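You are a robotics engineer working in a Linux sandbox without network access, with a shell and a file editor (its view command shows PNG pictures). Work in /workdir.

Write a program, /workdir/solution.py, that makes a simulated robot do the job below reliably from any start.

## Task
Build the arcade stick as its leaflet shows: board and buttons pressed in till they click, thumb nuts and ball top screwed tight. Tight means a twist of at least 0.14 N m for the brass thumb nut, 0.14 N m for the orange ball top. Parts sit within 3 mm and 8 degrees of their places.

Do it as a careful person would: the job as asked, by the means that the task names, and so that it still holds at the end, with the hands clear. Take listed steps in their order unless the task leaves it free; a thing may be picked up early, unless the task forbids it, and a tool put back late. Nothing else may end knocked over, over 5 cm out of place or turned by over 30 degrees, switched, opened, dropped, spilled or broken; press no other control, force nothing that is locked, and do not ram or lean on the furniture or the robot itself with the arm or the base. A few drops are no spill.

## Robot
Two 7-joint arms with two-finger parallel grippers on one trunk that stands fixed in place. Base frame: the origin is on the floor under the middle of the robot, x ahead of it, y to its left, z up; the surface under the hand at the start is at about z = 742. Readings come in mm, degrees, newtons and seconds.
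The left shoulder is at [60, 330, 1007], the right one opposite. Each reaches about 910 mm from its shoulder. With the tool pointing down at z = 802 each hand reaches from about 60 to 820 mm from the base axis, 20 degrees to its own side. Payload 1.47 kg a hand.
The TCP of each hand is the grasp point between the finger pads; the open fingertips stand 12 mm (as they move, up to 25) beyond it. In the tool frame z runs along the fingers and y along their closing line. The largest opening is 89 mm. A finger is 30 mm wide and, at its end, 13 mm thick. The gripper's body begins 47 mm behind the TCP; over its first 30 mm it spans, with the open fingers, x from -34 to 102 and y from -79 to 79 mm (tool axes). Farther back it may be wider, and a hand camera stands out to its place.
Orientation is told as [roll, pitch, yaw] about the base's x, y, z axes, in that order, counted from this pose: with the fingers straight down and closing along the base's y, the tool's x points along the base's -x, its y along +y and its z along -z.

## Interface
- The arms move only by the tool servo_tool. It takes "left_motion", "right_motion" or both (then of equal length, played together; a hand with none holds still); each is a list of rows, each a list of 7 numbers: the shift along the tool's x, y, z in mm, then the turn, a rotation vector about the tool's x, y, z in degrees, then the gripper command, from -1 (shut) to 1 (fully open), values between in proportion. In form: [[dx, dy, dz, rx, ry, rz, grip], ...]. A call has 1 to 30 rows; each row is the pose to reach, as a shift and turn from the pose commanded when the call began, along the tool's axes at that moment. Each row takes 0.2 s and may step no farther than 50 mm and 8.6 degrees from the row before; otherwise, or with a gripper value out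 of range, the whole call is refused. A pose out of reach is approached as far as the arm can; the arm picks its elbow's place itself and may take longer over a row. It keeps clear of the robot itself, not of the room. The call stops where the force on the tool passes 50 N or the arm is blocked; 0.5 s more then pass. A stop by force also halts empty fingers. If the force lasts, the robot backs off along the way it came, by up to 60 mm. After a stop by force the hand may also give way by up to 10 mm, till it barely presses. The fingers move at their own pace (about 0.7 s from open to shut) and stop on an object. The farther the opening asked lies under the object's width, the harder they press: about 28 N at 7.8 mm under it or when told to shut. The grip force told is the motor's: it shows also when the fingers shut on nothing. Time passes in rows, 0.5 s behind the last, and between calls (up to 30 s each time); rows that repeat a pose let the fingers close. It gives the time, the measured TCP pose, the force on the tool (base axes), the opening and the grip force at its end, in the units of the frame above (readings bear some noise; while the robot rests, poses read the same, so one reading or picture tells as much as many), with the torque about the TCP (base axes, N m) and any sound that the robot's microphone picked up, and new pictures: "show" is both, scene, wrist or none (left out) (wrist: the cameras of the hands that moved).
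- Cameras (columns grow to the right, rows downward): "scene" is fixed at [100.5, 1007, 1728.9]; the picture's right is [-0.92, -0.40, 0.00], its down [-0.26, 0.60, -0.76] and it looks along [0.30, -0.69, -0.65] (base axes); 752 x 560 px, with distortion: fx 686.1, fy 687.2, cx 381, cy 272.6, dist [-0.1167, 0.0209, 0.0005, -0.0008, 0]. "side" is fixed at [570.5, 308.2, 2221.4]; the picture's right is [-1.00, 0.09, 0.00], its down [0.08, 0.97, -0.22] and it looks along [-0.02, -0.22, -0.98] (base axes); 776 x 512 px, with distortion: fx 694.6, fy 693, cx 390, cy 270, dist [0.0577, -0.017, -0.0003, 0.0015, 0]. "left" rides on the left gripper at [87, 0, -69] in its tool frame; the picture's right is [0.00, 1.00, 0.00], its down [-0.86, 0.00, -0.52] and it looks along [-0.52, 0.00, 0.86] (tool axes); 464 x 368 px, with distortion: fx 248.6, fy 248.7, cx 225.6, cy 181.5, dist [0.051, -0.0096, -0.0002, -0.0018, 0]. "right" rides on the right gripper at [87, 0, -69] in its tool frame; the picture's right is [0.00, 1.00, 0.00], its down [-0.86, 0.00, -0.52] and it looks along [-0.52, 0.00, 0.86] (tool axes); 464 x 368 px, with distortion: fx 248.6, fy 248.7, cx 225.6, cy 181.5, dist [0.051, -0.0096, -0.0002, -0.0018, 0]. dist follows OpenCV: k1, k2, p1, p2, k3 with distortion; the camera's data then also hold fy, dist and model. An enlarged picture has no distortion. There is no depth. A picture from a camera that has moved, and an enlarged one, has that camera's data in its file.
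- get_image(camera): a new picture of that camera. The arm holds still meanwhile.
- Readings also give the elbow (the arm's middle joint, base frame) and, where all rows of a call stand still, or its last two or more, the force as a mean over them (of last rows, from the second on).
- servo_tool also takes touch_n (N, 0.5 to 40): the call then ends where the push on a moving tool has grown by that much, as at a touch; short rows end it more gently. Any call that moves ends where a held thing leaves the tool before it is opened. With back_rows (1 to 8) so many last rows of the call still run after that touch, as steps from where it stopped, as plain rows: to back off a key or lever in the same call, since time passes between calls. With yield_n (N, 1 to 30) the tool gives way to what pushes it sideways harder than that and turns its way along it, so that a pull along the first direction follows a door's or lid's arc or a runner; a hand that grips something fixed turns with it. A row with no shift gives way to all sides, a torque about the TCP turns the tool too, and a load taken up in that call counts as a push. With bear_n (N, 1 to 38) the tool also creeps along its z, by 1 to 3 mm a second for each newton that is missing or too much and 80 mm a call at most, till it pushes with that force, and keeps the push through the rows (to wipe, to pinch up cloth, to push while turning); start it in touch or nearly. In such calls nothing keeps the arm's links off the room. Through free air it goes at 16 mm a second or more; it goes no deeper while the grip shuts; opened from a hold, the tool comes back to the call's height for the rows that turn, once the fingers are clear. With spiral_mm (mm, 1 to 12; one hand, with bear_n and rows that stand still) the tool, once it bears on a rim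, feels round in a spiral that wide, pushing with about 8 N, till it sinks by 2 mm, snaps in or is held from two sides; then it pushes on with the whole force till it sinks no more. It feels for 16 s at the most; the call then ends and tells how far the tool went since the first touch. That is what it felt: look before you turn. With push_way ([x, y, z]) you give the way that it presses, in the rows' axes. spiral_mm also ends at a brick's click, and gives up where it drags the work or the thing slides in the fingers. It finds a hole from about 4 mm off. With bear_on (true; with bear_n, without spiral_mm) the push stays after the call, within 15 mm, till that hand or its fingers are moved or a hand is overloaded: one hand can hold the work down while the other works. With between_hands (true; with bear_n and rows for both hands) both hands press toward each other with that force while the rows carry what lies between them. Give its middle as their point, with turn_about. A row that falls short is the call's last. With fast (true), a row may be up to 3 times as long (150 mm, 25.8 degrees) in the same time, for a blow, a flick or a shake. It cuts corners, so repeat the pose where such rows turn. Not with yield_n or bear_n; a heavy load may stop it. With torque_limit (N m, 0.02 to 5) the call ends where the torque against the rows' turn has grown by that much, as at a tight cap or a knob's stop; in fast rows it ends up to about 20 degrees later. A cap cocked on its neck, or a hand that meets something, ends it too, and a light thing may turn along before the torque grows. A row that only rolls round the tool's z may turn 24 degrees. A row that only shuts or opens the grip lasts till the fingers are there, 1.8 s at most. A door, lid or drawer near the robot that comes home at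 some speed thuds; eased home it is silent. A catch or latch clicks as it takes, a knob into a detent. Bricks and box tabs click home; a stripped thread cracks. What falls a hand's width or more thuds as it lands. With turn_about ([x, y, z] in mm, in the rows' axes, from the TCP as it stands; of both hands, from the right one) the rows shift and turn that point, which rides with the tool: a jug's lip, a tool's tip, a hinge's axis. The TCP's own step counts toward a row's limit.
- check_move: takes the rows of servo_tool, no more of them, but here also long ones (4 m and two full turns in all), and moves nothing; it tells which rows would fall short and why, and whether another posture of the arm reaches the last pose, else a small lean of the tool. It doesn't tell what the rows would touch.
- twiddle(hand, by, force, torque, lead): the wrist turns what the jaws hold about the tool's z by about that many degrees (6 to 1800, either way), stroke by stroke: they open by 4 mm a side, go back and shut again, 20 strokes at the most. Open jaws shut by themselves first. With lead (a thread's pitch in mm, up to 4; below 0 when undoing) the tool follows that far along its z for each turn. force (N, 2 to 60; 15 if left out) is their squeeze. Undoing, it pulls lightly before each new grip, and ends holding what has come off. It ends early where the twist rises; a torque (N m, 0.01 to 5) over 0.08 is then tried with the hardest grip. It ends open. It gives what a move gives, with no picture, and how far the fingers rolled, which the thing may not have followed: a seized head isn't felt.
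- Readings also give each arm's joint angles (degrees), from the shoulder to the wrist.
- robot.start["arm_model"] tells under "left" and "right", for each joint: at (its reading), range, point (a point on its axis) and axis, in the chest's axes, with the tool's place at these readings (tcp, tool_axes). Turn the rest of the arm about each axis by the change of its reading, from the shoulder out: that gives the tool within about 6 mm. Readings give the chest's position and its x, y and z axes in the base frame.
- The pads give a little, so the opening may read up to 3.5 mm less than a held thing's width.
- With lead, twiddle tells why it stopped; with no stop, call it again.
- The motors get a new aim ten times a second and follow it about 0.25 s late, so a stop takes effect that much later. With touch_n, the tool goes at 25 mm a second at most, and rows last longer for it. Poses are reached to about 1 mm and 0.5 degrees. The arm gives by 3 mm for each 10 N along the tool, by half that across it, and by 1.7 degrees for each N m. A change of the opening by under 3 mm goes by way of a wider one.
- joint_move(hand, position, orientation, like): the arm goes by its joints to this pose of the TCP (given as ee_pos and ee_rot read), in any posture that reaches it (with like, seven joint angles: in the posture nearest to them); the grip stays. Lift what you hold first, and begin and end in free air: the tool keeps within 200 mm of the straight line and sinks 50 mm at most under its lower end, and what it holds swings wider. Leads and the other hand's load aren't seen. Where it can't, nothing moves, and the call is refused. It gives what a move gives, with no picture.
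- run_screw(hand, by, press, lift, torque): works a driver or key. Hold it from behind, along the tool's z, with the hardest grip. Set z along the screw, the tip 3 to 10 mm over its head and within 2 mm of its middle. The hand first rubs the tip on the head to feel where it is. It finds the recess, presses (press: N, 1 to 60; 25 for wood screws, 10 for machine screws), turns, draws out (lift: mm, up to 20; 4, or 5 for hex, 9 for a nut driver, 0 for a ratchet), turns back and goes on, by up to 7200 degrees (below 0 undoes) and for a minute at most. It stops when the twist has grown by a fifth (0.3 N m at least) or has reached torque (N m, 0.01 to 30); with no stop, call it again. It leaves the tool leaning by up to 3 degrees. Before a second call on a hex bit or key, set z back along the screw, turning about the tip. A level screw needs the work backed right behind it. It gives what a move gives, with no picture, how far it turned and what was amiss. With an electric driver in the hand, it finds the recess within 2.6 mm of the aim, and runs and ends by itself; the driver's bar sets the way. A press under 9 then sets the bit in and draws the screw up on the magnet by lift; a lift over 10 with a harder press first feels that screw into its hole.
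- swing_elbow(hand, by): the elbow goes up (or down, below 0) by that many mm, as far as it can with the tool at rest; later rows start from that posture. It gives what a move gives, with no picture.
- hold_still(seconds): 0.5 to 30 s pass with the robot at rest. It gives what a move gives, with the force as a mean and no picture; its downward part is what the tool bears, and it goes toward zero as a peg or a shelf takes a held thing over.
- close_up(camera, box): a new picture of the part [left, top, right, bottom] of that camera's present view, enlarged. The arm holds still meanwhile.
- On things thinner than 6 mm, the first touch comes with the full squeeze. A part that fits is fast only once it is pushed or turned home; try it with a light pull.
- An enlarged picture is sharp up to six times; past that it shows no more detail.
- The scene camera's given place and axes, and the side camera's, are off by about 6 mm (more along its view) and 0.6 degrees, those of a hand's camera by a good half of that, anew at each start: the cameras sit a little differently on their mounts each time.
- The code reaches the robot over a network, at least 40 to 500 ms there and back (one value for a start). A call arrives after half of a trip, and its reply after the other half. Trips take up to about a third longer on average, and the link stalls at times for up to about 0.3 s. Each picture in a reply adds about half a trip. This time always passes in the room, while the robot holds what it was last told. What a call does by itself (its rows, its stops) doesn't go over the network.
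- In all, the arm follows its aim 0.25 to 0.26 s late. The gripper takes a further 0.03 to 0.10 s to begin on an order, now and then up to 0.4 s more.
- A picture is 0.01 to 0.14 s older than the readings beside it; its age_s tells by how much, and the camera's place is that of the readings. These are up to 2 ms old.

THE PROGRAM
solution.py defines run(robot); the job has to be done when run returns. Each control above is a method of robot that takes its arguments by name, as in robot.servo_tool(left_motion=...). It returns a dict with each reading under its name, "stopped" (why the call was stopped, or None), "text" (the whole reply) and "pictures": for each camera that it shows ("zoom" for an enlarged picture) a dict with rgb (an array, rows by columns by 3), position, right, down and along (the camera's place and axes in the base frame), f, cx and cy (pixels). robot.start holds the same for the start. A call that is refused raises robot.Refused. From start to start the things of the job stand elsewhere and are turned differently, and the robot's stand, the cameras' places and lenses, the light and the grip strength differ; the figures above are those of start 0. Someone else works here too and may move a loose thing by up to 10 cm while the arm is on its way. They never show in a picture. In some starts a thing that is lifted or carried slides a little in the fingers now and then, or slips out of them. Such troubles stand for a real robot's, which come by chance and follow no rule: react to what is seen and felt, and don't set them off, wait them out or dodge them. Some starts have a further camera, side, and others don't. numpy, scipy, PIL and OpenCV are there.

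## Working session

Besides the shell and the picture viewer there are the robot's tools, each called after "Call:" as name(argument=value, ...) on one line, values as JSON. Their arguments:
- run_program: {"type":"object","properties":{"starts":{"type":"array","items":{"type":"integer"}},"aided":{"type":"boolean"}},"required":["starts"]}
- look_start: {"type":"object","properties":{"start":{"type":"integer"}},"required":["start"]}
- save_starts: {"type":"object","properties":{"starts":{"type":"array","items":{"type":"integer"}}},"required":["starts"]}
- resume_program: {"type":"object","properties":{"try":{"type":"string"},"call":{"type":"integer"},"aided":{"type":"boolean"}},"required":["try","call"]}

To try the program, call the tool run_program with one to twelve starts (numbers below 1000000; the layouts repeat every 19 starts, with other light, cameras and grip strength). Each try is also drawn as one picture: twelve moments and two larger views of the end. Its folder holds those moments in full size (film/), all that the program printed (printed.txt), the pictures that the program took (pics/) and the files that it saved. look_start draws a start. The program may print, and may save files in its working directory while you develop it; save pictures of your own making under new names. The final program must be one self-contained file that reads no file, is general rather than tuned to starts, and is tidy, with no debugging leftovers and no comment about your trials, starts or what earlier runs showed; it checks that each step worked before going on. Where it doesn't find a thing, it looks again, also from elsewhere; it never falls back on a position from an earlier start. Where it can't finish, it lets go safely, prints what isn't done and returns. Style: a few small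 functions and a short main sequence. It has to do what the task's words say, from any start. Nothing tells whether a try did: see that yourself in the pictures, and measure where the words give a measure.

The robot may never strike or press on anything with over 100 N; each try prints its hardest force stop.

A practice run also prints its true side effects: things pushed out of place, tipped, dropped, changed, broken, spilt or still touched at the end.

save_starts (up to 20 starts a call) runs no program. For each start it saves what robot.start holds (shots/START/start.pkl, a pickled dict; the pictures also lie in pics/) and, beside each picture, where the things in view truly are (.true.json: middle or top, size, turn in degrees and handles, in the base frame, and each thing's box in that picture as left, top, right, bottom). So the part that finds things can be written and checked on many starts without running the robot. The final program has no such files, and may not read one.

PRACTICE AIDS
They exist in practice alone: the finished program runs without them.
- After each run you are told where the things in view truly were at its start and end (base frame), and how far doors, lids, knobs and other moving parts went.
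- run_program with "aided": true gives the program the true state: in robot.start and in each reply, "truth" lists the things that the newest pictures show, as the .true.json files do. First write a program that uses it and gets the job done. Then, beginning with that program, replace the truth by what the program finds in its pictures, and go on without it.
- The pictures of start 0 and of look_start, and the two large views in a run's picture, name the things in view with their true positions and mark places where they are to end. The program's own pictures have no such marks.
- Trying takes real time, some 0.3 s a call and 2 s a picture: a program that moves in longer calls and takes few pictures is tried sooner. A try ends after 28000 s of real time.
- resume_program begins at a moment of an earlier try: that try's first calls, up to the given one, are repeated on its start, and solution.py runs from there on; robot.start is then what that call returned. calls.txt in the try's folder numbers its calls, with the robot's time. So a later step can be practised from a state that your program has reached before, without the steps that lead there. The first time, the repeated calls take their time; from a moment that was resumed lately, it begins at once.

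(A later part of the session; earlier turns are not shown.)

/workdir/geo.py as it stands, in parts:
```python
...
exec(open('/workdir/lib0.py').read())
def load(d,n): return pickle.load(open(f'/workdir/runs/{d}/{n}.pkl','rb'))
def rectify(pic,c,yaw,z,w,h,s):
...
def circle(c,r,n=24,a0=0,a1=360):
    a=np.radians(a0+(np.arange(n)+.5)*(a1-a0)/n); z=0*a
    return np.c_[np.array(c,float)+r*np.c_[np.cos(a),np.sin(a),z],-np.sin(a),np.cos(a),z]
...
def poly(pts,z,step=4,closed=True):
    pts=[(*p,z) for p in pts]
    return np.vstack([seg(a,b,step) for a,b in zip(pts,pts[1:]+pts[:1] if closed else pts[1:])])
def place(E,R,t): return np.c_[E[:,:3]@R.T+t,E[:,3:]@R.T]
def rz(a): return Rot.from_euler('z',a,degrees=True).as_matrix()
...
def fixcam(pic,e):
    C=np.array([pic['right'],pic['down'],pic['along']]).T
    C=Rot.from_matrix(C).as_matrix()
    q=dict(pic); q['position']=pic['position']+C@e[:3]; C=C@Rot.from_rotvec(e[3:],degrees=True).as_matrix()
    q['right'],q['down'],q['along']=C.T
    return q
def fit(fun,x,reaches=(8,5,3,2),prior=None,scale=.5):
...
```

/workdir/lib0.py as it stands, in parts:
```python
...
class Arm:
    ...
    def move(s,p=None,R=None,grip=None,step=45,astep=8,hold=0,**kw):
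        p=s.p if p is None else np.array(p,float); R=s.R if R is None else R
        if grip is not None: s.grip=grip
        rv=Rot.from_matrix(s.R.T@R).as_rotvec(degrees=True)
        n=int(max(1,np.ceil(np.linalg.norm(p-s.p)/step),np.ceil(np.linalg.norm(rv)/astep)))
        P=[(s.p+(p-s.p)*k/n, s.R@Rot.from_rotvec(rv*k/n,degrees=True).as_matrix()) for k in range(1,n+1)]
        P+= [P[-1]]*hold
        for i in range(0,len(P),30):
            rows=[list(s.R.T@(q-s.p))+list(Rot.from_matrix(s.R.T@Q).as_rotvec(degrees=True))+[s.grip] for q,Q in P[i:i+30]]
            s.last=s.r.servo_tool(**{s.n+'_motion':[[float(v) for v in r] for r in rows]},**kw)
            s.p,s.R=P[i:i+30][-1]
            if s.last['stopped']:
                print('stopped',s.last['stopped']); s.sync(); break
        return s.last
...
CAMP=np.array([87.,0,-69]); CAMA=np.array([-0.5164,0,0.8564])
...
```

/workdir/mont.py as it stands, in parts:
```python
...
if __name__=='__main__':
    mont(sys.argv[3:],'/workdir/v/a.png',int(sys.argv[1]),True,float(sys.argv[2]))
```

Call:
run_program(starts=[8,11,17], aided=true)

```text
start 8: the program ran to its end; ended at 61 s after 43 calls; force stops 0; side effects: none; picture: runs/006_start8/film.png
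truly, at the start (base frame, mm): arcade stick case middle [407.0, -296.0, 775.0], turned -89.0 degrees; lever unit middle [592.0, -121.0, 783.0], turned -86.0 degrees; top panel middle [421.0, 9.0, 763.0], turned -88.0 degrees; orange shaft sleeve middle [629.0, 260.0, 757.0], turned 127.0 degrees; black dust washer middle [625.0, 48.0, 763.0], turned 90.0 degrees; green encoder board middle [617.0, -38.0, 766.0], turned -90.0 degrees; brass thumb nut middle [648.0, 108.0, 756.0], turned 30.0 degrees; brass thumb nut middle [502.0, 184.0, 748.0], turned 71.0 degrees; brass thumb nut middle [755.0, 157.0, 748.0], turned 46.0 degrees; brass thumb nut middle [510.0, 235.0, 748.0], turned 66.0 degrees; red arcade button middle [576.0, -314.0, 759.0], turned 136.0 degrees; red arcade button middle [402.0, -508.0, 759.0], turned 81.0 degrees; yellow arcade button middle [676.0, -362.0, 759.0], turned 92.0 degrees; yellow arcade button middle [715.0, -433.0, 759.0], turned 144.0 degrees; green arcade button middle [563.0, -497.0, 759.0], turned 165.0 degrees; green arcade button middle [586.0, -225.0, 759.0], turned -153.0 degrees
truly, at the end (base frame, mm): arcade stick case middle [407.0, -296.0, 775.0], turned -89.0 degrees; lever unit middle [592.0, -121.0, 783.0], turned -86.0 degrees; top panel middle [421.0, 9.0, 763.0], turned -88.0 degrees; orange shaft sleeve middle [629.0, 260.0, 757.0], turned 127.0 degrees; black dust washer middle [625.0, 48.0, 763.0], turned 90.0 degrees; green encoder board middle [617.0, -38.0, 766.0], turned -90.0 degrees; brass thumb nut middle [648.0, 108.0, 756.0], turned 30.0 degrees; brass thumb nut middle [502.0, 184.0, 748.0], turned 71.0 degrees; brass thumb nut middle [755.0, 157.0, 748.0], turned 46.0 degrees; brass thumb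 nut middle [510.0, 235.0, 748.0], turned 66.0 degrees; red arcade button middle [576.0, -314.0, 759.0], turned 136.0 degrees; red arcade button middle [402.0, -508.0, 759.0], turned 81.0 degrees; yellow arcade button middle [676.0, -362.0, 759.0], turned 92.0 degrees; yellow arcade button middle [715.0, -433.0, 759.0], turned 144.0 degrees; green arcade button middle [563.0, -497.0, 759.0], turned 165.0 degrees; green arcade button middle [586.0, -225.0, 759.0], turned -153.0 degrees
3880.756065607071 81.2901177406311

start 11: the program ran to its end; ended at 64 s after 43 calls; force stops 0; side effects: none; picture: runs/006_start11/film.png
truly, at the start (base frame, mm): arcade stick case middle [320.0, -284.0, 775.0], turned -93.0 degrees; lever unit middle [467.0, -126.0, 783.0], turned -7.0 degrees; top panel middle [299.0, 7.0, 763.0], turned -95.0 degrees; orange shaft sleeve middle [564.0, -134.0, 757.0], turned 118.0 degrees; black dust washer middle [525.0, 48.0, 763.0], turned 90.0 degrees; green encoder board middle [517.0, -38.0, 766.0], turned -90.0 degrees; brass thumb nut middle [592.0, 202.0, 748.0], turned 7.0 degrees; brass thumb nut middle [452.0, 206.0, 753.0], turned -2.0 degrees; brass thumb nut middle [591.0, 274.0, 748.0], turned 175.0 degrees; brass thumb nut middle [520.0, 238.0, 748.0], turned -50.0 degrees; red arcade button middle [531.0, -252.0, 759.0], turned 78.0 degrees; red arcade button middle [474.0, -315.0, 759.0], turned -130.0 degrees; yellow arcade button middle [545.0, -188.0, 759.0], turned 21.0 degrees; yellow arcade button middle [538.0, -511.0, 759.0], turned 85.0 degrees; green arcade button middle [374.0, -497.0, 759.0], turned -151.0 degrees; green arcade button middle [633.0, -448.0, 759.0], turned 111.0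 degrees
truly, at the end (base frame, mm): arcade stick case middle [320.0, -284.0, 775.0], turned -93.0 degrees; lever unit middle [467.0, -126.0, 783.0], turned -7.0 degrees; top panel middle [299.0, 7.0, 763.0], turned -95.0 degrees; orange shaft sleeve middle [564.0, -134.0, 757.0], turned 118.0 degrees; black dust washer middle [525.0, 48.0, 763.0], turned 90.0 degrees; green encoder board middle [517.0, -38.0, 766.0], turned -90.0 degrees; brass thumb nut middle [592.0, 202.0, 748.0], turned 7.0 degrees; brass thumb nut middle [452.0, 206.0, 753.0], turned -2.0 degrees; brass thumb nut middle [591.0, 274.0, 748.0], turned 175.0 degrees; brass thumb nut middle [520.0, 238.0, 748.0], turned -50.0 degrees; red arcade button middle [531.0, -252.0, 759.0], turned 78.0 degrees; red arcade button middle [474.0, -315.0, 759.0], turned -130.0 degrees; yellow arcade button middle [545.0, -188.0, 759.0], turned 21.0 degrees; yellow arcade button middle [538.0, -511.0, 759.0], turned 85.0 degrees; green arcade button middle [374.0, -497.0, 759.0], turned -151.0 degrees; green arcade button middle [633.0, -448.0, 759.0], turned 111.0 degrees
3882.132831811905 82.4612033367157

start 17: the program ran to its end; ended at 59 s after 43 calls; force stops 0; side effects: none; picture: runs/006_start17/film.png
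truly, at the start (base frame, mm): arcade stick case middle [364.0, -220.0, 775.0], turned -89.0 degrees; lever unit middle [514.0, -134.0, 783.0], turned 139.0 degrees; top panel middle [354.0, 68.0, 763.0], turned -97.0 degrees; orange shaft sleeve middle [671.0, 191.0, 757.0], turned -68.0 degrees; black dust washer middle [575.0, 98.0, 763.0], turned 90.0 degrees; green encoder board middle [567.0, 12.0, 766.0], turned -90.0 degrees; brass thumb nut middle [635.0, 260.0, 748.0], turned -143.0 degrees; brass thumb nut middle [497.0, -3.0, 756.0], turned -23.0 degrees; brass thumb nut middle [555.0, 271.0, 748.0], turned 135.0 degrees; brass thumb nut middle [406.0, 286.0, 748.0], turned 169.0 degrees; red arcade button middle [555.0, -301.0, 759.0], turned 75.0 degrees; red arcade button middle [527.0, -242.0, 759.0], turned -143.0 degrees; yellow arcade button middle [539.0, -61.0, 759.0], turned 93.0 degrees; yellow arcade button middle [435.0, -454.0, 759.0], turned -140.0 degrees; green arcade button middle [636.0, -384.0, 759.0], turned 115.0 degrees; green arcade button middle [530.0, -387.0, 759.0], turned -57.0 degrees
truly, at the end (base frame, mm): arcade stick case middle [364.0, -220.0, 775.0], turned -89.0 degrees; lever unit middle [514.0, -134.0, 783.0], turned 139.0 degrees; top panel middle [354.0, 68.0, 763.0], turned -97.0 degrees; orange shaft sleeve middle [671.0, 191.0, 757.0], turned -68.0 degrees; black dust washer middle [575.0, 98.0, 763.0], turned 90.0 degrees; green encoder board middle [567.0, 12.0, 766.0], turned -90.0 degrees; brass thumb nut middle [635.0, 260.0, 748.0], turned -143.0 degrees; brass thumb nut middle [497.0, -3.0, 756.0], turned -23.0 degrees; brass thumb nut middle [555.0, 271.0, 748.0], turned 135.0 degrees; brass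 thumb nut middle [406.0, 286.0, 748.0], turned 169.0 degrees; red arcade button middle [555.0, -301.0, 759.0], turned 75.0 degrees; red arcade button middle [527.0, -242.0, 759.0], turned -143.0 degrees; yellow arcade button middle [539.0, -61.0, 759.0], turned 93.0 degrees; yellow arcade button middle [435.0, -454.0, 759.0], turned -140.0 degrees; green arcade button middle [636.0, -384.0, 759.0], turned 115.0 degrees; green arcade button middle [530.0, -387.0, 759.0], turned -57.0 degrees
3884.913654088974 79.75933313369751
```

```bash
cd /workdir; ls runs; cat runs/*start8/log.txt runs/*start11/log.txt
```

```text
002_start0
003_start0
004_start0
005_start0
006_start11
006_start17
006_start8
pL0 [[-0.4, -0.3, 2.0], [-0.4, -0.3, 2.0], [-0.4, -0.3, 2.0]] [ 87.5  -0.2 -69.6] t 3.8 [1.92 3.01 1.07]
pL1 [[0.4, 0.3, -1.0], [0.4, 0.3, -0.8], [0.4, 0.2, -0.8]] [ 86.9   0.  -69.9] t 8.9 [2.3  3.25 1.24]
pL2 [[0.6, 0.4, 0.0], [0.4, 0.2, 0.2], [0.4, 0.2, 0.2]] [ 87.3  -0.  -70. ] t 14.9 [3.35 3.38 1.41]
pL3 [[0.3, -0.2, -1.5], [0.1, -0.7, -1.4], [0.1, -0.7, -1.4]] [ 87.2  -0.1 -69.7] t 20.9 [3.66 3.57 1.27]
pL4 [[0.2, -0.6, -0.9], [0.1, -0.6, -0.9], [0.1, -0.6, -1.0]] [ 86.8  -0.  -69.6] t 25.5 [1.92 2.34 1.78]
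pR0 [[0.5, 1.1, -0.8], [0.4, 1.2, -0.7], [0.4, 1.1, -0.7]] [ 86.   -0.6 -69.2] t 36.9 [4.12 2.48 1.73]
pR1 [[-1.0, -1.2, -2.0], [-1.0, -0.9, -1.6], [-1.0, -0.9, -1.6]] [ 85.9  -0.4 -68.6] t 41.6 [2.07 2.69 1.31]
pR2 [[-0.4, -0.2, -0.6], [-0.5, -0.4, -0.6], [-0.5, -0.4, -0.6]] [ 86.3   0.5 -69. ] t 47.7 [3.74 3.26 1.32]
pR3 [[0.4, -0.6, -0.9], [0.3, -0.2, -0.9], [0.3, -0.2, -0.9]] [ 87.    0.4 -68.5] t 53.7 [3.52 3.12 1.39]
pR4 [[-0.6, -0.5, -0.6], [-0.5, -1.4, -0.8], [-0.5, -1.4, -0.8]] [ 87.1   0.3 -68.7] t 58.2 [1.97 3.33 1.27]
dict_keys(['stopped', 'text', '1.04 times; it has an f, cx and cy of its own', 'truth', 'pictures'])
pL0 [[-0.1, -0.1, -0.2], [-0.5, 0.5, -0.4], [-0.5, 0.5, -0.4]] [ 87.4   0.2 -69.7] t 4.3 [1.48 3.19 1.2 ]
pL1 [[-0.1, 0.3, 0.1], [0.0, 0.1, 0.1], [0.0, 0.1, 0.2]] [ 86.8   0.2 -70.1] t 8.9 [1.79 2.69 1.88]
pL2 [[0.6, -0.8, -0.6], [0.6, -0.6, -0.3], [0.6, -0.6, -0.3]] [ 86.8   0.5 -70.3] t 14.9 [3.59 2.9  1.95]
pL3 [[0.7, 0.4, -0.3], [0.4, -0.9, -0.4], [0.4, -0.9, -0.4]] [ 86.8  -0.3 -70.4] t 21.1 [3.53 2.46 1.73]
pL4 [[-0.1, -1.6, 0.1], [-0.4, -1.1, 0.0], [-0.4, -1.1, 0.0]] [ 86.5   0.1 -70.1] t 25.6 [1.84 2.36 1.28]
pR0 [[0.7, -1.6, 1.6], [0.8, -1.6, 1.6], [0.8, -1.6, 1.6]] [ 86.8  -0.8 -68.3] t 37.6 [4.46 2.81 1.77]
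pR1 [[0.0, -1.3, 0.4], [0.0, -1.3, 0.3], [0.0, -1.3, 0.3]] [ 86.8  -0.8 -68.9] t 43.0 [2.69 2.69 1.91]
pR2 [[0.9, -0.3, 0.1], [1.0, -0.4, 0.1], [1.0, -0.4, 0.1]] [ 86.2  -0.5 -68.4] t 49.2 [3.42 2.62 1.97]
pR3 [[0.8, -0.7, 0.4], [0.7, -0.6, 0.4], [0.7, -0.6, 0.4]] [ 86.    0.8 -68.7] t 55.4 [3.51 2.46 1.8 ]
pR4 [[-0.3, -0.9, 0.8], [-0.4, -0.9, 0.7], [-0.4, -0.9, 0.7]] [ 86.    0.9 -68.7] t 60.7 [2.52 2.86 1.92]
dict_keys(['stopped', 'text', '1.04 times; it has an f, cx and cy of its own', 'truth', 'pictures'])
```

```bash
cd /workdir; cat >> geo.py <<'E'
np.set_printoptions(suppress=True,linewidth=160,precision=2)
PH=np.array([(-118,68,3),(118,68,3),(118,-68,3),(-118,-68,3),(-80,-4,12),(-80,-4,29.1),(-10,5,15),(-10,-33,15),(26,19,15),(26,-19,15),(62,19,15),(62,-19,15),(98,13,15),(98,-25,15),(-30,58,12),(6,58,12)],float)
PANEL=np.vstack([circle((x,y,0),r,int(max(10,r*2))) for x,y,r in PH]+[poly([(-130,-44.6),(-41.5,-44.6),(-20.7,-60.6),(130,-60.6)],0,3,False),poly([(-130,-53),(-46.7,-53),(-25.9,-69),(130,-69)],0,3,False),poly([(-130,-80),(130,-80),(130,80),(-130,80)],0,8)])
def from_ee(z):
    q=dict(z); p,T=z['ee'][:2]
    q['position']=p+T@CAMP
    return q
E
cat > t1.py <<'E'
from geo import *
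for d,x0 in [('006_start8',[421,9,765,-88]),('006_start11',[299,7,765,-95]),('006_start17',[354,68,765,-97])]:
  for mode in (0,1):
    for side in 'LR':
        pics=[load(d,'p%s%d'%(side,i)) for i in range(5)]
        if mode: pics=[from_ee(p) for p in pics]
        def fun(x):
            F=place(PANEL,rz(x[3]),x[:3]); return [(fixcam(p,x[4:10]),F) for p in pics]
        x,r=fit(fun,np.r_[x0,np.zeros(6)],(10,7,5,3,2))
        Y=[fit(lambda y:[(p,place(PANEL,rz(y[3]),y[:3]))],x[:4],(3,2))[0]-x[:4] for p,F in fun(x)]
        print(d,'ee ' if mode else 'cam',side,x,'med',np.median(abs(r)).round(3),'rms',np.sqrt((np.array(Y)**2).mean(0)))
E
python3 t1.py
```

```text
006_start8 cam L [420.78   9.17 765.72 -87.51  -1.08   5.21   0.62  -0.01   0.19  -0.11] med 0.14 rms [0.08 0.13 0.13 0.01]
006_start8 cam R [421.43   8.82 764.6  -87.53  -3.09   1.9   -4.67  -0.27  -0.02  -0.26] med 0.114 rms [0.09 0.08 0.14 0.01]
006_start8 ee  L [420.87   9.2  764.48 -87.52  -1.34   4.72   1.14  -0.08   0.22  -0.1 ] med 0.126 rms [0.08 0.07 0.14 0.01]
006_start8 ee  R [420.82   9.26 764.88 -87.43  -3.43   2.34  -4.52  -0.26   0.03  -0.35] med 0.105 rms [0.07 0.03 0.08 0.01]
006_start11 cam L [298.31   7.5  766.17 -94.16  -4.09   3.14  -0.17   0.29  -0.12  -0.5 ] med 0.157 rms [0.1  0.12 0.16 0.05]
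006_start11 cam R [298.22   6.48 764.34 -94.31   0.65   0.72   2.52  -0.04   0.03  -0.28] med 0.147 rms [0.04 0.09 0.11 0.04]
006_start11 ee  L [298.67   7.28 765.13 -94.58  -2.99   2.63  -0.06   0.13  -0.32  -0.11] med 0.139 rms [0.05 0.08 0.16 0.04]
006_start11 ee  R [298.63   7.18 763.97 -94.61   1.29   0.9    3.52  -0.04  -0.09   0.01] med 0.169 rms [0.08 0.18 0.1  0.04]
006_start17 cam L [353.64  67.79 765.76 -97.33   1.05   4.08   1.42  -0.04  -0.05  -0.16] med 0.138 rms [0.06 0.07 0.15 0.02]
006_start17 cam R [354.22  68.23 764.85 -97.74   1.07  -1.02  -0.69  -0.18  -0.37   0.72] med 0.132 rms [0.03 0.1  0.12 0.04]
006_start17 ee  L [353.55  68.02 765.33 -97.07   0.5    4.3    1.17  -0.09   0.1   -0.4 ] med 0.144 rms [0.11 0.06 0.3  0.01]
006_start17 ee  R [353.53  68.14 765.11 -97.4    0.42  -0.65  -0.54  -0.18  -0.24   0.4 ] med 0.113 rms [0.05 0.06 0.13 0.02]
```

```bash
cd /workdir; cat >> geo.py <<'E'
def from_ee(z):
    q=dict(z); p,T=z['ee'][:2]
    q.update(position=p+T@CAMP,right=T[:,1],along=T@CAMA,down=T@np.array([-.8564,0,-.5164]))
    return q
E
sed -i 's/for mode in (0,1)/for mode in (1,)/' t1.py; python3 t1.py
```

```text
006_start8 ee  L [421.08   9.41 764.73 -87.85  -0.95   4.96   0.92  -0.13   0.17   0.17] med 0.126 rms [0.02 0.12 0.12 0.03]
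006_start8 ee  R [420.99   9.37 764.94 -87.77  -2.86   1.52  -4.53  -0.47  -0.05  -0.08] med 0.166 rms [0.1  0.13 0.09 0.01]
006_start11 ee  L [298.55   6.75 765.11 -95.18  -1.97   2.4   -0.03   0.05  -0.49   0.41] med 0.14 rms [0.04 0.15 0.15 0.03]
006_start11 ee  R [298.54   6.76 764.54 -94.45   0.75   1.14   3.03  -0.07   0.03  -0.19] med 0.168 rms [0.06 0.15 0.12 0.01]
006_start17 ee  L [353.72  68.33 764.79 -96.86   0.17   4.7    1.65  -0.02   0.15  -0.58] med 0.119 rms [0.1  0.08 0.22 0.02]
006_start17 ee  R [353.72  68.31 765.34 -97.35   0.78  -0.94  -0.72  -0.3   -0.28   0.36] med 0.157 rms [0.12 0.11 0.11 0.04]
```

```bash
cd /workdir
cat > core.py <<'E'
import cv2
import numpy as np
from scipy.optimize import least_squares
from scipy.spatial.transform import Rotation

UP = np.array([0.0, 0.0, 1.0])
TOOL_DOWN = np.diag([-1.0, 1.0, -1.0])

def unit(v):
    return np.asarray(v, float) / np.linalg.norm(v)

def turn(vector):
    return Rotation.from_rotvec(vector, degrees=True).as_matrix()

def turn_of(matrix):
    return Rotation.from_matrix(matrix).as_rotvec(degrees=True)

def about_z(angle):
    return turn(angle * UP)

def tool_axes(yaw=0.0, pitch=0.0, roll=0.0):
    return Rotation.from_euler("xyz", [roll, pitch, yaw], degrees=True).as_matrix() @ TOOL_DOWN

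def wrap(angle, period=360.0):
    return (angle + period / 2) % period - period / 2

def circle(centre, radius, count=24, start=0.0, end=360.0):
    a = np.radians(start + (np.arange(count) + 0.5) * (end - start) / count)
    return np.c_[np.asarray(centre) + radius * np.c_[np.cos(a), np.sin(a), 0 * a], -np.sin(a), np.cos(a), 0 * a]

def line(start, end, step=4.0):
    start, way = np.asarray(start, float), np.subtract(end, start)
    count = max(2, int(np.linalg.norm(way) / step))
    return np.c_[start + np.outer((np.arange(count) + 0.5) / count, way), np.tile(unit(way), (count, 1))]

def polyline(corners, z, step=4.0):
    return np.vstack([line((*a, z), (*b, z), step) for a, b in zip(corners, corners[1:])])

def rectangle(centre, width, depth, step=4.0):
    x, y, z = centre
    signs = [(-1, -1), (1, -1), (1, 1), (-1, 1), (-1, -1)]
    return polyline([(x + a * width / 2, y + b * depth / 2) for a, b in signs], z, step)

def placed(edges, axes, origin):
    return np.c_[edges[:, :3] @ axes.T + origin, edges[:, 3:] @ axes.T]

BIG_HOLES = {"red": [(-10, 5), (-10, -33)], "yellow": [(26, 19), (26, -19)],
             "green": [(62, 19), (62, -19)], "blue": [(98, 13), (98, -25)]}
HOLES = dict(BIG_HOLES, white=[(-30, 58), (6, 58)])
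STUDS = [(-118, -68), (118, 68), (118, -68), (-118, 68)]
SHAFT = (-80, -4)
STRIPE = [[(-130, -44.6), (-41.5, -44.6), (-20.7, -60.6), (130, -60.6)],
          [(-130, -53.0), (-46.7, -53.0), (-25.9, -69.0), (130, -69.0)]]
PANEL_EDGES = np.vstack(
    [circle((*p, 0), 12 if colour == "white" else 15) for colour in HOLES for p in HOLES[colour]]
    + [circle((*p, 0), 3, 8) for p in STUDS] + [circle((*SHAFT, 0), 12), circle((*SHAFT, 0), 29.1, 60)]
    + [polyline(side, 0, 3) for side in STRIPE] + [rectangle((0, 0, 0), 260, 160, 8)])

class View:
    """An undistorted picture, with the tool's pose and the camera's pose in the tool."""
    def __init__(self, picture, tcp, axes, mount):
        self.rgb = picture["rgb"].astype(np.float32)
        self.f, self.centre = picture["f"], np.array([picture["cx"], picture["cy"]])
        self.tcp, self.tool = tcp, axes
        self.mount_at(mount)

    def mount_at(self, mount):
        self.origin = self.tcp + self.tool @ mount[:3]
        self.axes = self.tool @ turn(mount[3:])
        return self

    def project(self, points):
        local = (np.asarray(points) - self.origin) @ self.axes
        return self.centre + self.f * local[..., :2] / local[..., 2:]

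    def ray(self, pixel):
        local = (np.asarray(pixel) - self.centre) / self.f
        return np.concatenate([local, np.ones_like(local[..., :1])], -1) @ self.axes.T

    def point_at(self, pixel, z):
        ray = self.ray(pixel)
        return self.origin + ray * (z - self.origin[2]) / ray[..., 2:]

    def find_edges(self, edges, reach):
        at = self.project(edges[:, :3])
        along = self.project(edges[:, :3] + 0.1 * edges[:, 3:]) - at
        along /= np.linalg.norm(along, axis=1, keepdims=True) + 1e-9
        normal = along[:, ::-1] * [1, -1]
        steps = np.arange(-reach - 1, reach + 1.01, 0.5)
        profile = 0
        for side in (-1, 0, 1):
            grid = (at[:, None] + steps[:, None] * normal[:, None] + side * along[:, None]).astype(np.float32)
            profile = profile + cv2.remap(self.rgb, grid, None, cv2.INTER_LINEAR) / 3
        slope, steps = np.linalg.norm(profile[:, 2:] - profile[:, :-2], axis=2), steps[1:-1]
        best = (slope * np.exp(-0.5 * (steps / reach) ** 2))[:, 1:-1].argmax(1) + 1
        before, peak, after = (slope[np.arange(len(best)), best + k] for k in (-1, 0, 1))
        offset = steps[best] + 0.25 * np.clip((before - after) / np.minimum(before - 2 * peak + after, -1e-6), -2, 2)
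        inside = np.all((at > reach + 2) & (at < np.array(self.rgb.shape[1::-1]) - reach - 3), axis=1)
        return at + offset[:, None] * normal, normal, inside & (peak > 8) & (peak >= before) & (peak >= after)

def fit_edges(model, x, reaches=(8, 5, 3, 2), prior=None):
    """Adjusts x till the edges of model(x), a list of (view, edges), lie on the pictures' edges."""
    for reach in reaches:
        found = [view.find_edges(edges, reach) for view, edges in model(x)]
        def misses(x):
            parts = [((view.project(edges[:, :3]) - pixels) * normal).sum(1)[good]
                     for (view, edges), (pixels, normal, good) in zip(model(x), found)]
            return np.concatenate(parts + [prior(x) if prior else 1e-3 * (x - start)])
        start = np.array(x, float)
        x = least_squares(misses, start, loss="cauchy", f_scale=max(0.5, reach / 5), max_nfev=8).x
    count = sum(len(good) for _, _, good in found)
    return x, (np.abs(misses(x)[:sum(good.sum() for _, _, good in found)]) < 1).sum() / count

class Arm:
    def __init__(self, rig, name):
        self.rig, self.name, self.grip = rig, name, 1.0
        self.lens = picture = rig.first["pictures"][name]
        camera = np.array([picture["right"], picture["down"], picture["along"]]).T
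        self.mount = np.r_[self.axes.T @ (picture["position"] - self.tcp), turn_of(self.axes.T @ camera)]

    def read(self, key):
        return np.array(self.rig.reply[f"{self.name}_{key}"], float)

    @property
    def tcp(self):
        return self.read("ee_pos")

    @property
    def axes(self):
        return tool_axes(*self.read("ee_rot")[::-1])

    def rows(self, poses, step=45.0):
        p0, a0 = p, a = self.tcp, self.axes
        rows = []
        for q, b in poses:
            spin = turn_of(a.T @ b)
            count = int(max(np.linalg.norm(q - p) / step, np.linalg.norm(spin) / 8.2)) + 1
            for k in np.arange(1, count + 1) / count:
                rows.append([*(a0.T @ (p + k * (q - p) - p0)), *turn_of(a0.T @ a @ turn(k * spin)), self.grip])
            p, a = q, b
        return rows

    def play(self, rows, **options):
        return self.rig.call("servo_tool", **{self.name + "_motion": np.array(rows).tolist()}, **options)

    def move(self, tcp=None, axes=None, step=45.0, rest=0, **options):
        pose = (self.tcp if tcp is None else np.asarray(tcp, float), self.axes if axes is None else axes)
        while True:
            rows = self.rows([pose], step)
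            reply = self.play((rows + rows[-1:] * rest)[:30], **options)
            if len(rows) <= 30 or reply["stopped"]:
                return reply

    def set_opening(self, width, rows=1):
        self.grip = float(np.clip(2 * width / 88.8 - 1, -1, 1))
        return self.play([[0, 0, 0, 0, 0, 0, self.grip]] * rows)

    def aim(self, point, distance, axes):
        """The TCP's place from which the camera has the point in the middle of its picture."""
        return point - axes @ (self.mount[:3] + turn(self.mount[3:])[:, 2] * distance)

    def look(self, point=None, radius=None):
        height, width = self.lens["rgb"].shape[:2]
        box = np.array([0, 0, width, height])
        if point is not None:
            local = (point - self.tcp - self.axes @ self.mount[:3]) @ self.axes @ turn(self.mount[3:])
            flat = local[:2] / local[2]
            pixel = self.lens["f"] * flat * (1 + self.lens["dist"][0] * flat @ flat) + [self.lens["cx"], self.lens["cy"]]
            half = np.clip(self.lens["f"] * radius / local[2], height / 12, height / 2) * np.array([width / height, 1])
            pixel = np.clip(pixel, half, box[2:] - half)
            box = np.r_[pixel - half, pixel + half]
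        reply = self.rig.robot.close_up(camera=self.name, box=[int(round(v)) for v in box])
        return View(reply["pictures"]["zoom"], self.tcp, self.axes, self.mount)

class Rig:
    def __init__(self, robot, first=None):
        self.robot, self.reply, self.first = robot, robot.start, first or robot.start
        self.reply = self.first
        self.left, self.right = Arm(self, "left"), Arm(self, "right")
        self.reply = robot.start

    def call(self, control, **arguments):
        self.reply = getattr(self.robot, control)(**arguments)
        return self.reply
E
cat > dev.py <<'E'
import pickle,time
np.set_printoptions(suppress=True,linewidth=160,precision=2)
LOG=open('log.txt','w')
def log(*a): print(*a,file=LOG,flush=True)
def keep(name,v):
    cv2.imwrite(name+'.png',v.rgb[...,::-1].astype(np.uint8))
    d=dict(v.__dict__); d['rgb']=v.rgb.astype(np.uint8); pickle.dump(d,open(name+'.pkl','wb'))
def truth(start):
    import json,glob
    seen={}
    for f in glob.glob(f'/workdir/shots/{start%19}/pics/*.true.json'):
        for t in json.load(open(f))['things']: seen[(t['name'],tuple(t['centre']))]=t
    out={}
    for k,t in sorted(seen.items()): out.setdefault(t['name'],[]).append(t)
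    return out
def calib(arm,P,yaw,tag):
    s=1 if arm.name=='left' else -1
    views=[]
    for i,(d,y,pt,off) in enumerate([(330,0,20,(0,90,0)),(330,0,0,(0,-90,0)),(290,90,15,(0,0,0)),(330,180,25,(0,-70,0)),(270,180,0,(0,0,0))]):
        A=tool_axes(s*y,pt); arm.move(arm.aim(P+off,d,A),A,rest=2)
        views.append(arm.look(P,120)); keep(f'{tag}{i}',views[-1])
    def model(x):
        E=placed(PANEL_EDGES,about_z(x[3]),x[:3]); return [(v.mount_at(x[4:]),E) for v in views]
    x,q=fit_edges(model,np.r_[P,yaw,arm.mount],(10,7,5,3,2))
    log(tag,x,q,x[4:]-arm.mount); arm.mount=x[4:]
    return x[:4]
E
cat > solution.py <<'E'
exec(open('/workdir/core.py').read()); exec(open('/workdir/dev.py').read())
def run(robot):
    rig=Rig(robot); L,R=rig.left,rig.right
    R.move([400,-400,1050]); P=np.array([380,115,765.])
    calib(L,P,-90,'pL')
    def shot(A,name,P,half,dist=220,yaw=0,pitch=0,roll=0):
        Q=tool_axes(yaw,pitch,roll); P=np.array(P,float)
        A.move(A.aim(P,dist,Q),Q,rest=2); keep(name,A.look(P,half))
    shot(L,'board2',[567,62,766],35,220,150,0)
    shot(L,'lever2',[523,-57,783],55,260,120,-10)
    shot(L,'button2',[598,-104,759],25,220,90,0)
    shot(L,'ball2',[610,385,759],25,240,90,-40)
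    shot(L,'sleeve2',[458,290,757],22,200,90,-10)
    shot(L,'nut2',[665,253,748],16,170,90,0)
    shot(L,'washer2',[575,148,763],25,200,90,0)
    shot(L,'board0',[567,62,766],35,200,0,20)
    shot(L,'board1',[567,62,766],35,240,20,-20)
    shot(L,'washer1',[575,148,763],25,240,0,-25)
    shot(L,'lever1',[523,-57,783],55,270,20,-25)
    shot(L,'button1',[598,-104,759],25,260,0,-25)
    shot(L,'nut1',[665,253,748],16,200,0,-15)
    shot(L,'sleeve1',[458,290,757],22,180,0,10)
    shot(L,'ball1',[610,385,759],25,200,0,0)
    L.move([400,400,1050],tool_axes())
    calib(R,P,-90,'pR')
    for tag,yaw in (('a',-180),('b',-90),('c',0)):
        shot(R,'case'+tag,[375,-163,775],125,330,yaw,10)
        shot(R,'frame'+tag,[371,-83,750],48,230,yaw,0)
        shot(R,'posts'+tag,[383,-203,752],32,230,yaw,0)
        shot(R,'stud'+tag,[443,-281,797],20,200,yaw,-15)
    pickle.dump((L.mount,R.mount),open('mounts.pkl','wb'))
    A=tool_axes()
    for p in ([375,-163,900],[550,-300,880],[450,0,900]):
        p=np.array(p,float); R.move(p,A); s=[(R.tcp-p).round(1).tolist()]
        for k in range(3):
            R.move(p,A); s.append((R.tcp-p).round(1).tolist())
        log(s,R.read('ee_rot'))
        s=[]
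        for dz in (20,10,5,3,2,-5,-10):
            p[2]-=dz; t=time.time(); R.move(p,A,step=10); s.append((R.tcp-p).round(1).tolist())
        log('  down',s,time.time()-t)
E
```

```text
(no output)
```

Call:
run_program(starts=[0])

```text
start 0: the program ran to its end; ended at 158 s after 109 calls; force stops 0; side effects: none; picture: runs/007_start0/film.png
truly, at the start (base frame, mm): arcade stick case middle [375.0, -163.0, 775.0], turned -90.0 degrees; lever unit middle [523.0, -57.0, 783.0], turned -90.0 degrees; top panel middle [380.0, 115.0, 763.0], turned -90.0 degrees; orange shaft sleeve middle [458.0, 290.0, 757.0], turned 15.0 degrees; black dust washer middle [575.0, 148.0, 763.0], turned 90.0 degrees; green encoder board middle [567.0, 62.0, 766.0], turned -90.0 degrees; brass thumb nut middle [665.0, 253.0, 748.0], turned 161.0 degrees; brass thumb nut middle [531.0, 306.0, 750.0], turned 68.0 degrees; brass thumb nut middle [400.0, 278.0, 748.0], turned -171.0 degrees; brass thumb nut middle [671.0, 324.0, 748.0], turned -62.0 degrees; red arcade button middle [718.0, -419.0, 759.0], turned 163.0 degrees; red arcade button middle [583.0, -352.0, 759.0], turned -109.0 degrees; yellow arcade button middle [598.0, -104.0, 759.0], turned 165.0 degrees; yellow arcade button middle [517.0, -363.0, 759.0], turned 47.0 degrees; green arcade button middle [555.0, -185.0, 759.0], turned 87.0 degrees; green arcade button middle [624.0, -281.0, 759.0], turned -156.0 degrees
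truly, at the end (base frame, mm): arcade stick case middle [375.0, -163.0, 775.0], turned -90.0 degrees; lever unit middle [577.0, -50.0, 783.0], turned -90.0 degrees; top panel middle [380.0, 115.0, 763.0], turned -90.0 degrees; orange shaft sleeve middle [458.0, 290.0, 757.0], turned 15.0 degrees; black dust washer middle [575.0, 148.0, 763.0], turned 90.0 degrees; green encoder board middle [567.0, 62.0, 766.0], turned -90.0 degrees; brass thumb nut middle [665.0, 253.0, 748.0], turned 161.0 degrees; brass thumb nut middle [531.0, 306.0, 750.0], turned 68.0 degrees; brass thumb nut middle [400.0, 278.0, 748.0], turned -171.0 degrees; brass thumb nut middle [671.0, 324.0, 748.0], turned -62.0 degrees; red arcade button middle [718.0, -419.0, 759.0], turned 163.0 degrees; red arcade button middle [583.0, -352.0, 759.0], turned -109.0 degrees; yellow arcade button middle [598.0, -104.0, 759.0], turned 165.0 degrees; yellow arcade button middle [517.0, -363.0, 759.0], turned 47.0 degrees; green arcade button middle [555.0, -185.0, 759.0], turned 87.0 degrees; green arcade button middle [624.0, -281.0, 759.0], turned -156.0 degrees
```

```bash
cd /workdir; d=$(ls -d runs/* | tail -1); cat $d/log.txt
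```

```text
pL [379.81 114.88 763.86 -89.77  86.66  -0.94 -69.28 -24.17 -24.13  87.38] 0.8578199052132701 [-0.04 -0.64  0.92  0.13  0.31 -0.25]
pR [379.96 115.09 766.02 -90.09  88.38  -0.98 -76.63 -24.37 -24.66  87.94] 0.874565560821485 [ 1.88 -0.48 -7.73 -0.07 -0.23  0.31]
[[0.0, 0.9, -0.2], [0.3, -1.3, -0.5], [0.1, -0.4, -0.1], [-0.8, 0.2, -0.4]] [-0.4 -0.1  0.1]
  down [[0.6, -0.3, 0.1], [-1.2, -0.9, -0.2], [0.4, -0.3, -0.5], [0.4, 0.2, -0.1], [-1.1, 0.3, 0.5], [0.2, 0.1, -0.6], [-0.4, 0.1, 1.1]] 1.2492554187774658
[[-0.3, 2.4, -2.1], [0.5, -1.0, 0.6], [0.3, -0.9, -0.2], [-0.3, 0.1, 0.5]] [-0.2 -0.2 -0.4]
  down [[1.2, 0.5, -0.3], [-0.3, 1.2, 0.2], [0.9, -0.1, 0.6], [-0.8, -0.6, -0.8], [0.5, -0.1, 0.4], [-0.8, -0.7, -0.3], [-0.1, 1.4, 0.4]] 1.1453008651733398
[[0.9, -0.3, -0.9], [-0.8, 0.5, 0.4], [0.6, -1.5, -1.0], [0.7, 0.7, 0.8]] [ 0.1  0.1 -0.1]
  down [[-1.3, -0.3, -0.3], [0.5, 0.1, 0.5], [0.6, -0.0, -0.4], [0.5, 0.6, 0.6], [-0.3, -0.9, -0.1], [-0.4, 0.1, 0.7], [1.2, 0.2, -0.6]] 1.0849010944366455
```

```bash
cd /workdir; cat > off.py <<'E'
exec(open('/workdir/core.py').read())
import pickle,glob,os
np.set_printoptions(suppress=True,linewidth=160,precision=2)
def load(d,n,mount=None):
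    v=View.__new__(View); v.__dict__.update(pickle.load(open(f'/workdir/runs/{d}/{n}.pkl','rb'))); v.rgb=v.rgb.astype(np.float32)
    if mount is not None: v.mount_at(mount)
    return v
def draw(v,E=None,s=1.4,flip=False,text=None):
    im=cv2.resize(np.clip(v.rgb,0,255).astype(np.uint8),None,fx=s,fy=s,interpolation=cv2.INTER_CUBIC)
    if E is not None:
      for u,w in v.project(E[:,:3]):
        if abs(u)<3000 and abs(w)<3000: cv2.circle(im,(int(((u+.5)*s-.5)*16),int(((w+.5)*s-.5)*16)),14,(255,0,255),-1,cv2.LINE_AA,4)
    im=np.ascontiguousarray(im[::-1,::-1,::-1])
    if text: cv2.putText(im,str(text),(3,14),0,.5,(255,0,255),1)
    return im
def sheet(ims,cols=3,out='/workdir/v/a.png'):
    ims=list(ims); h,w=ims[0].shape[:2]; ims=[cv2.resize(i,(w,h)) for i in ims]
    while len(ims)%cols: ims.append(np.zeros_like(ims[0]))
    cv2.imwrite(out,np.vstack([np.hstack(ims[i:i+cols]) for i in range(0,len(ims),cols)]))
E
cat > t2.py <<'E'
from off import *
d='007_start0'; M={}
m0=pickle.load(open(f'runs/{d}/mounts.pkl','rb'))
for s,m in zip('LR',m0):
    views=[load(d,f'p{s}{i}') for i in range(5)]
    def model(x):
        E=placed(PANEL_EDGES,about_z(x[2]),[x[0],x[1],765]); return [(v.mount_at(x[3:]),E) for v in views]
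    x,q=fit_edges(model,np.r_[380,115,-90,m],(5,3,2)); print(x,q); M[s]=x[3:]
pickle.dump(M,open('M007.pkl','wb'))
V={n+t:load(d,n+t,M['R']) for n in ('case','frame','posts','stud') for t in 'abc'}
A=about_z(-90); O=np.array([375,-163,742.])
def caseE(g):
    return np.vstack([rectangle((0,0,g[0]),260,160,8),rectangle((0,0,g[0]),260-2*g[1],160-2*g[1],8)])
def frameE(g):
    return np.vstack([rectangle((-80,-4,g[0]),g[1],g[1],3)])
def postE(g):
    return np.vstack([circle((g[2]+a*g[4],g[3]+b*g[5],g[0]),g[1],16) for a in (0,1) for b in (0,1)])
ims=[]
for t in 'ac':
    ims+=[draw(V['case'+t],placed(caseE([48,3]),A,O)),draw(V['frame'+t],placed(frameE([12,62]),A,O)),draw(V['posts'+t],placed(postE([10,4,14,-6,52,28]),A,O))]
sheet(ims)
E
python3 t2.py
```

```text
[379.8  114.91 -89.9   86.23  -0.95 -70.86 -24.09 -24.    87.52] 0.8644549763033176
[379.96 115.12 -89.98  88.71  -1.04 -75.34 -24.43 -24.75  87.81] 0.8691943127962085
```

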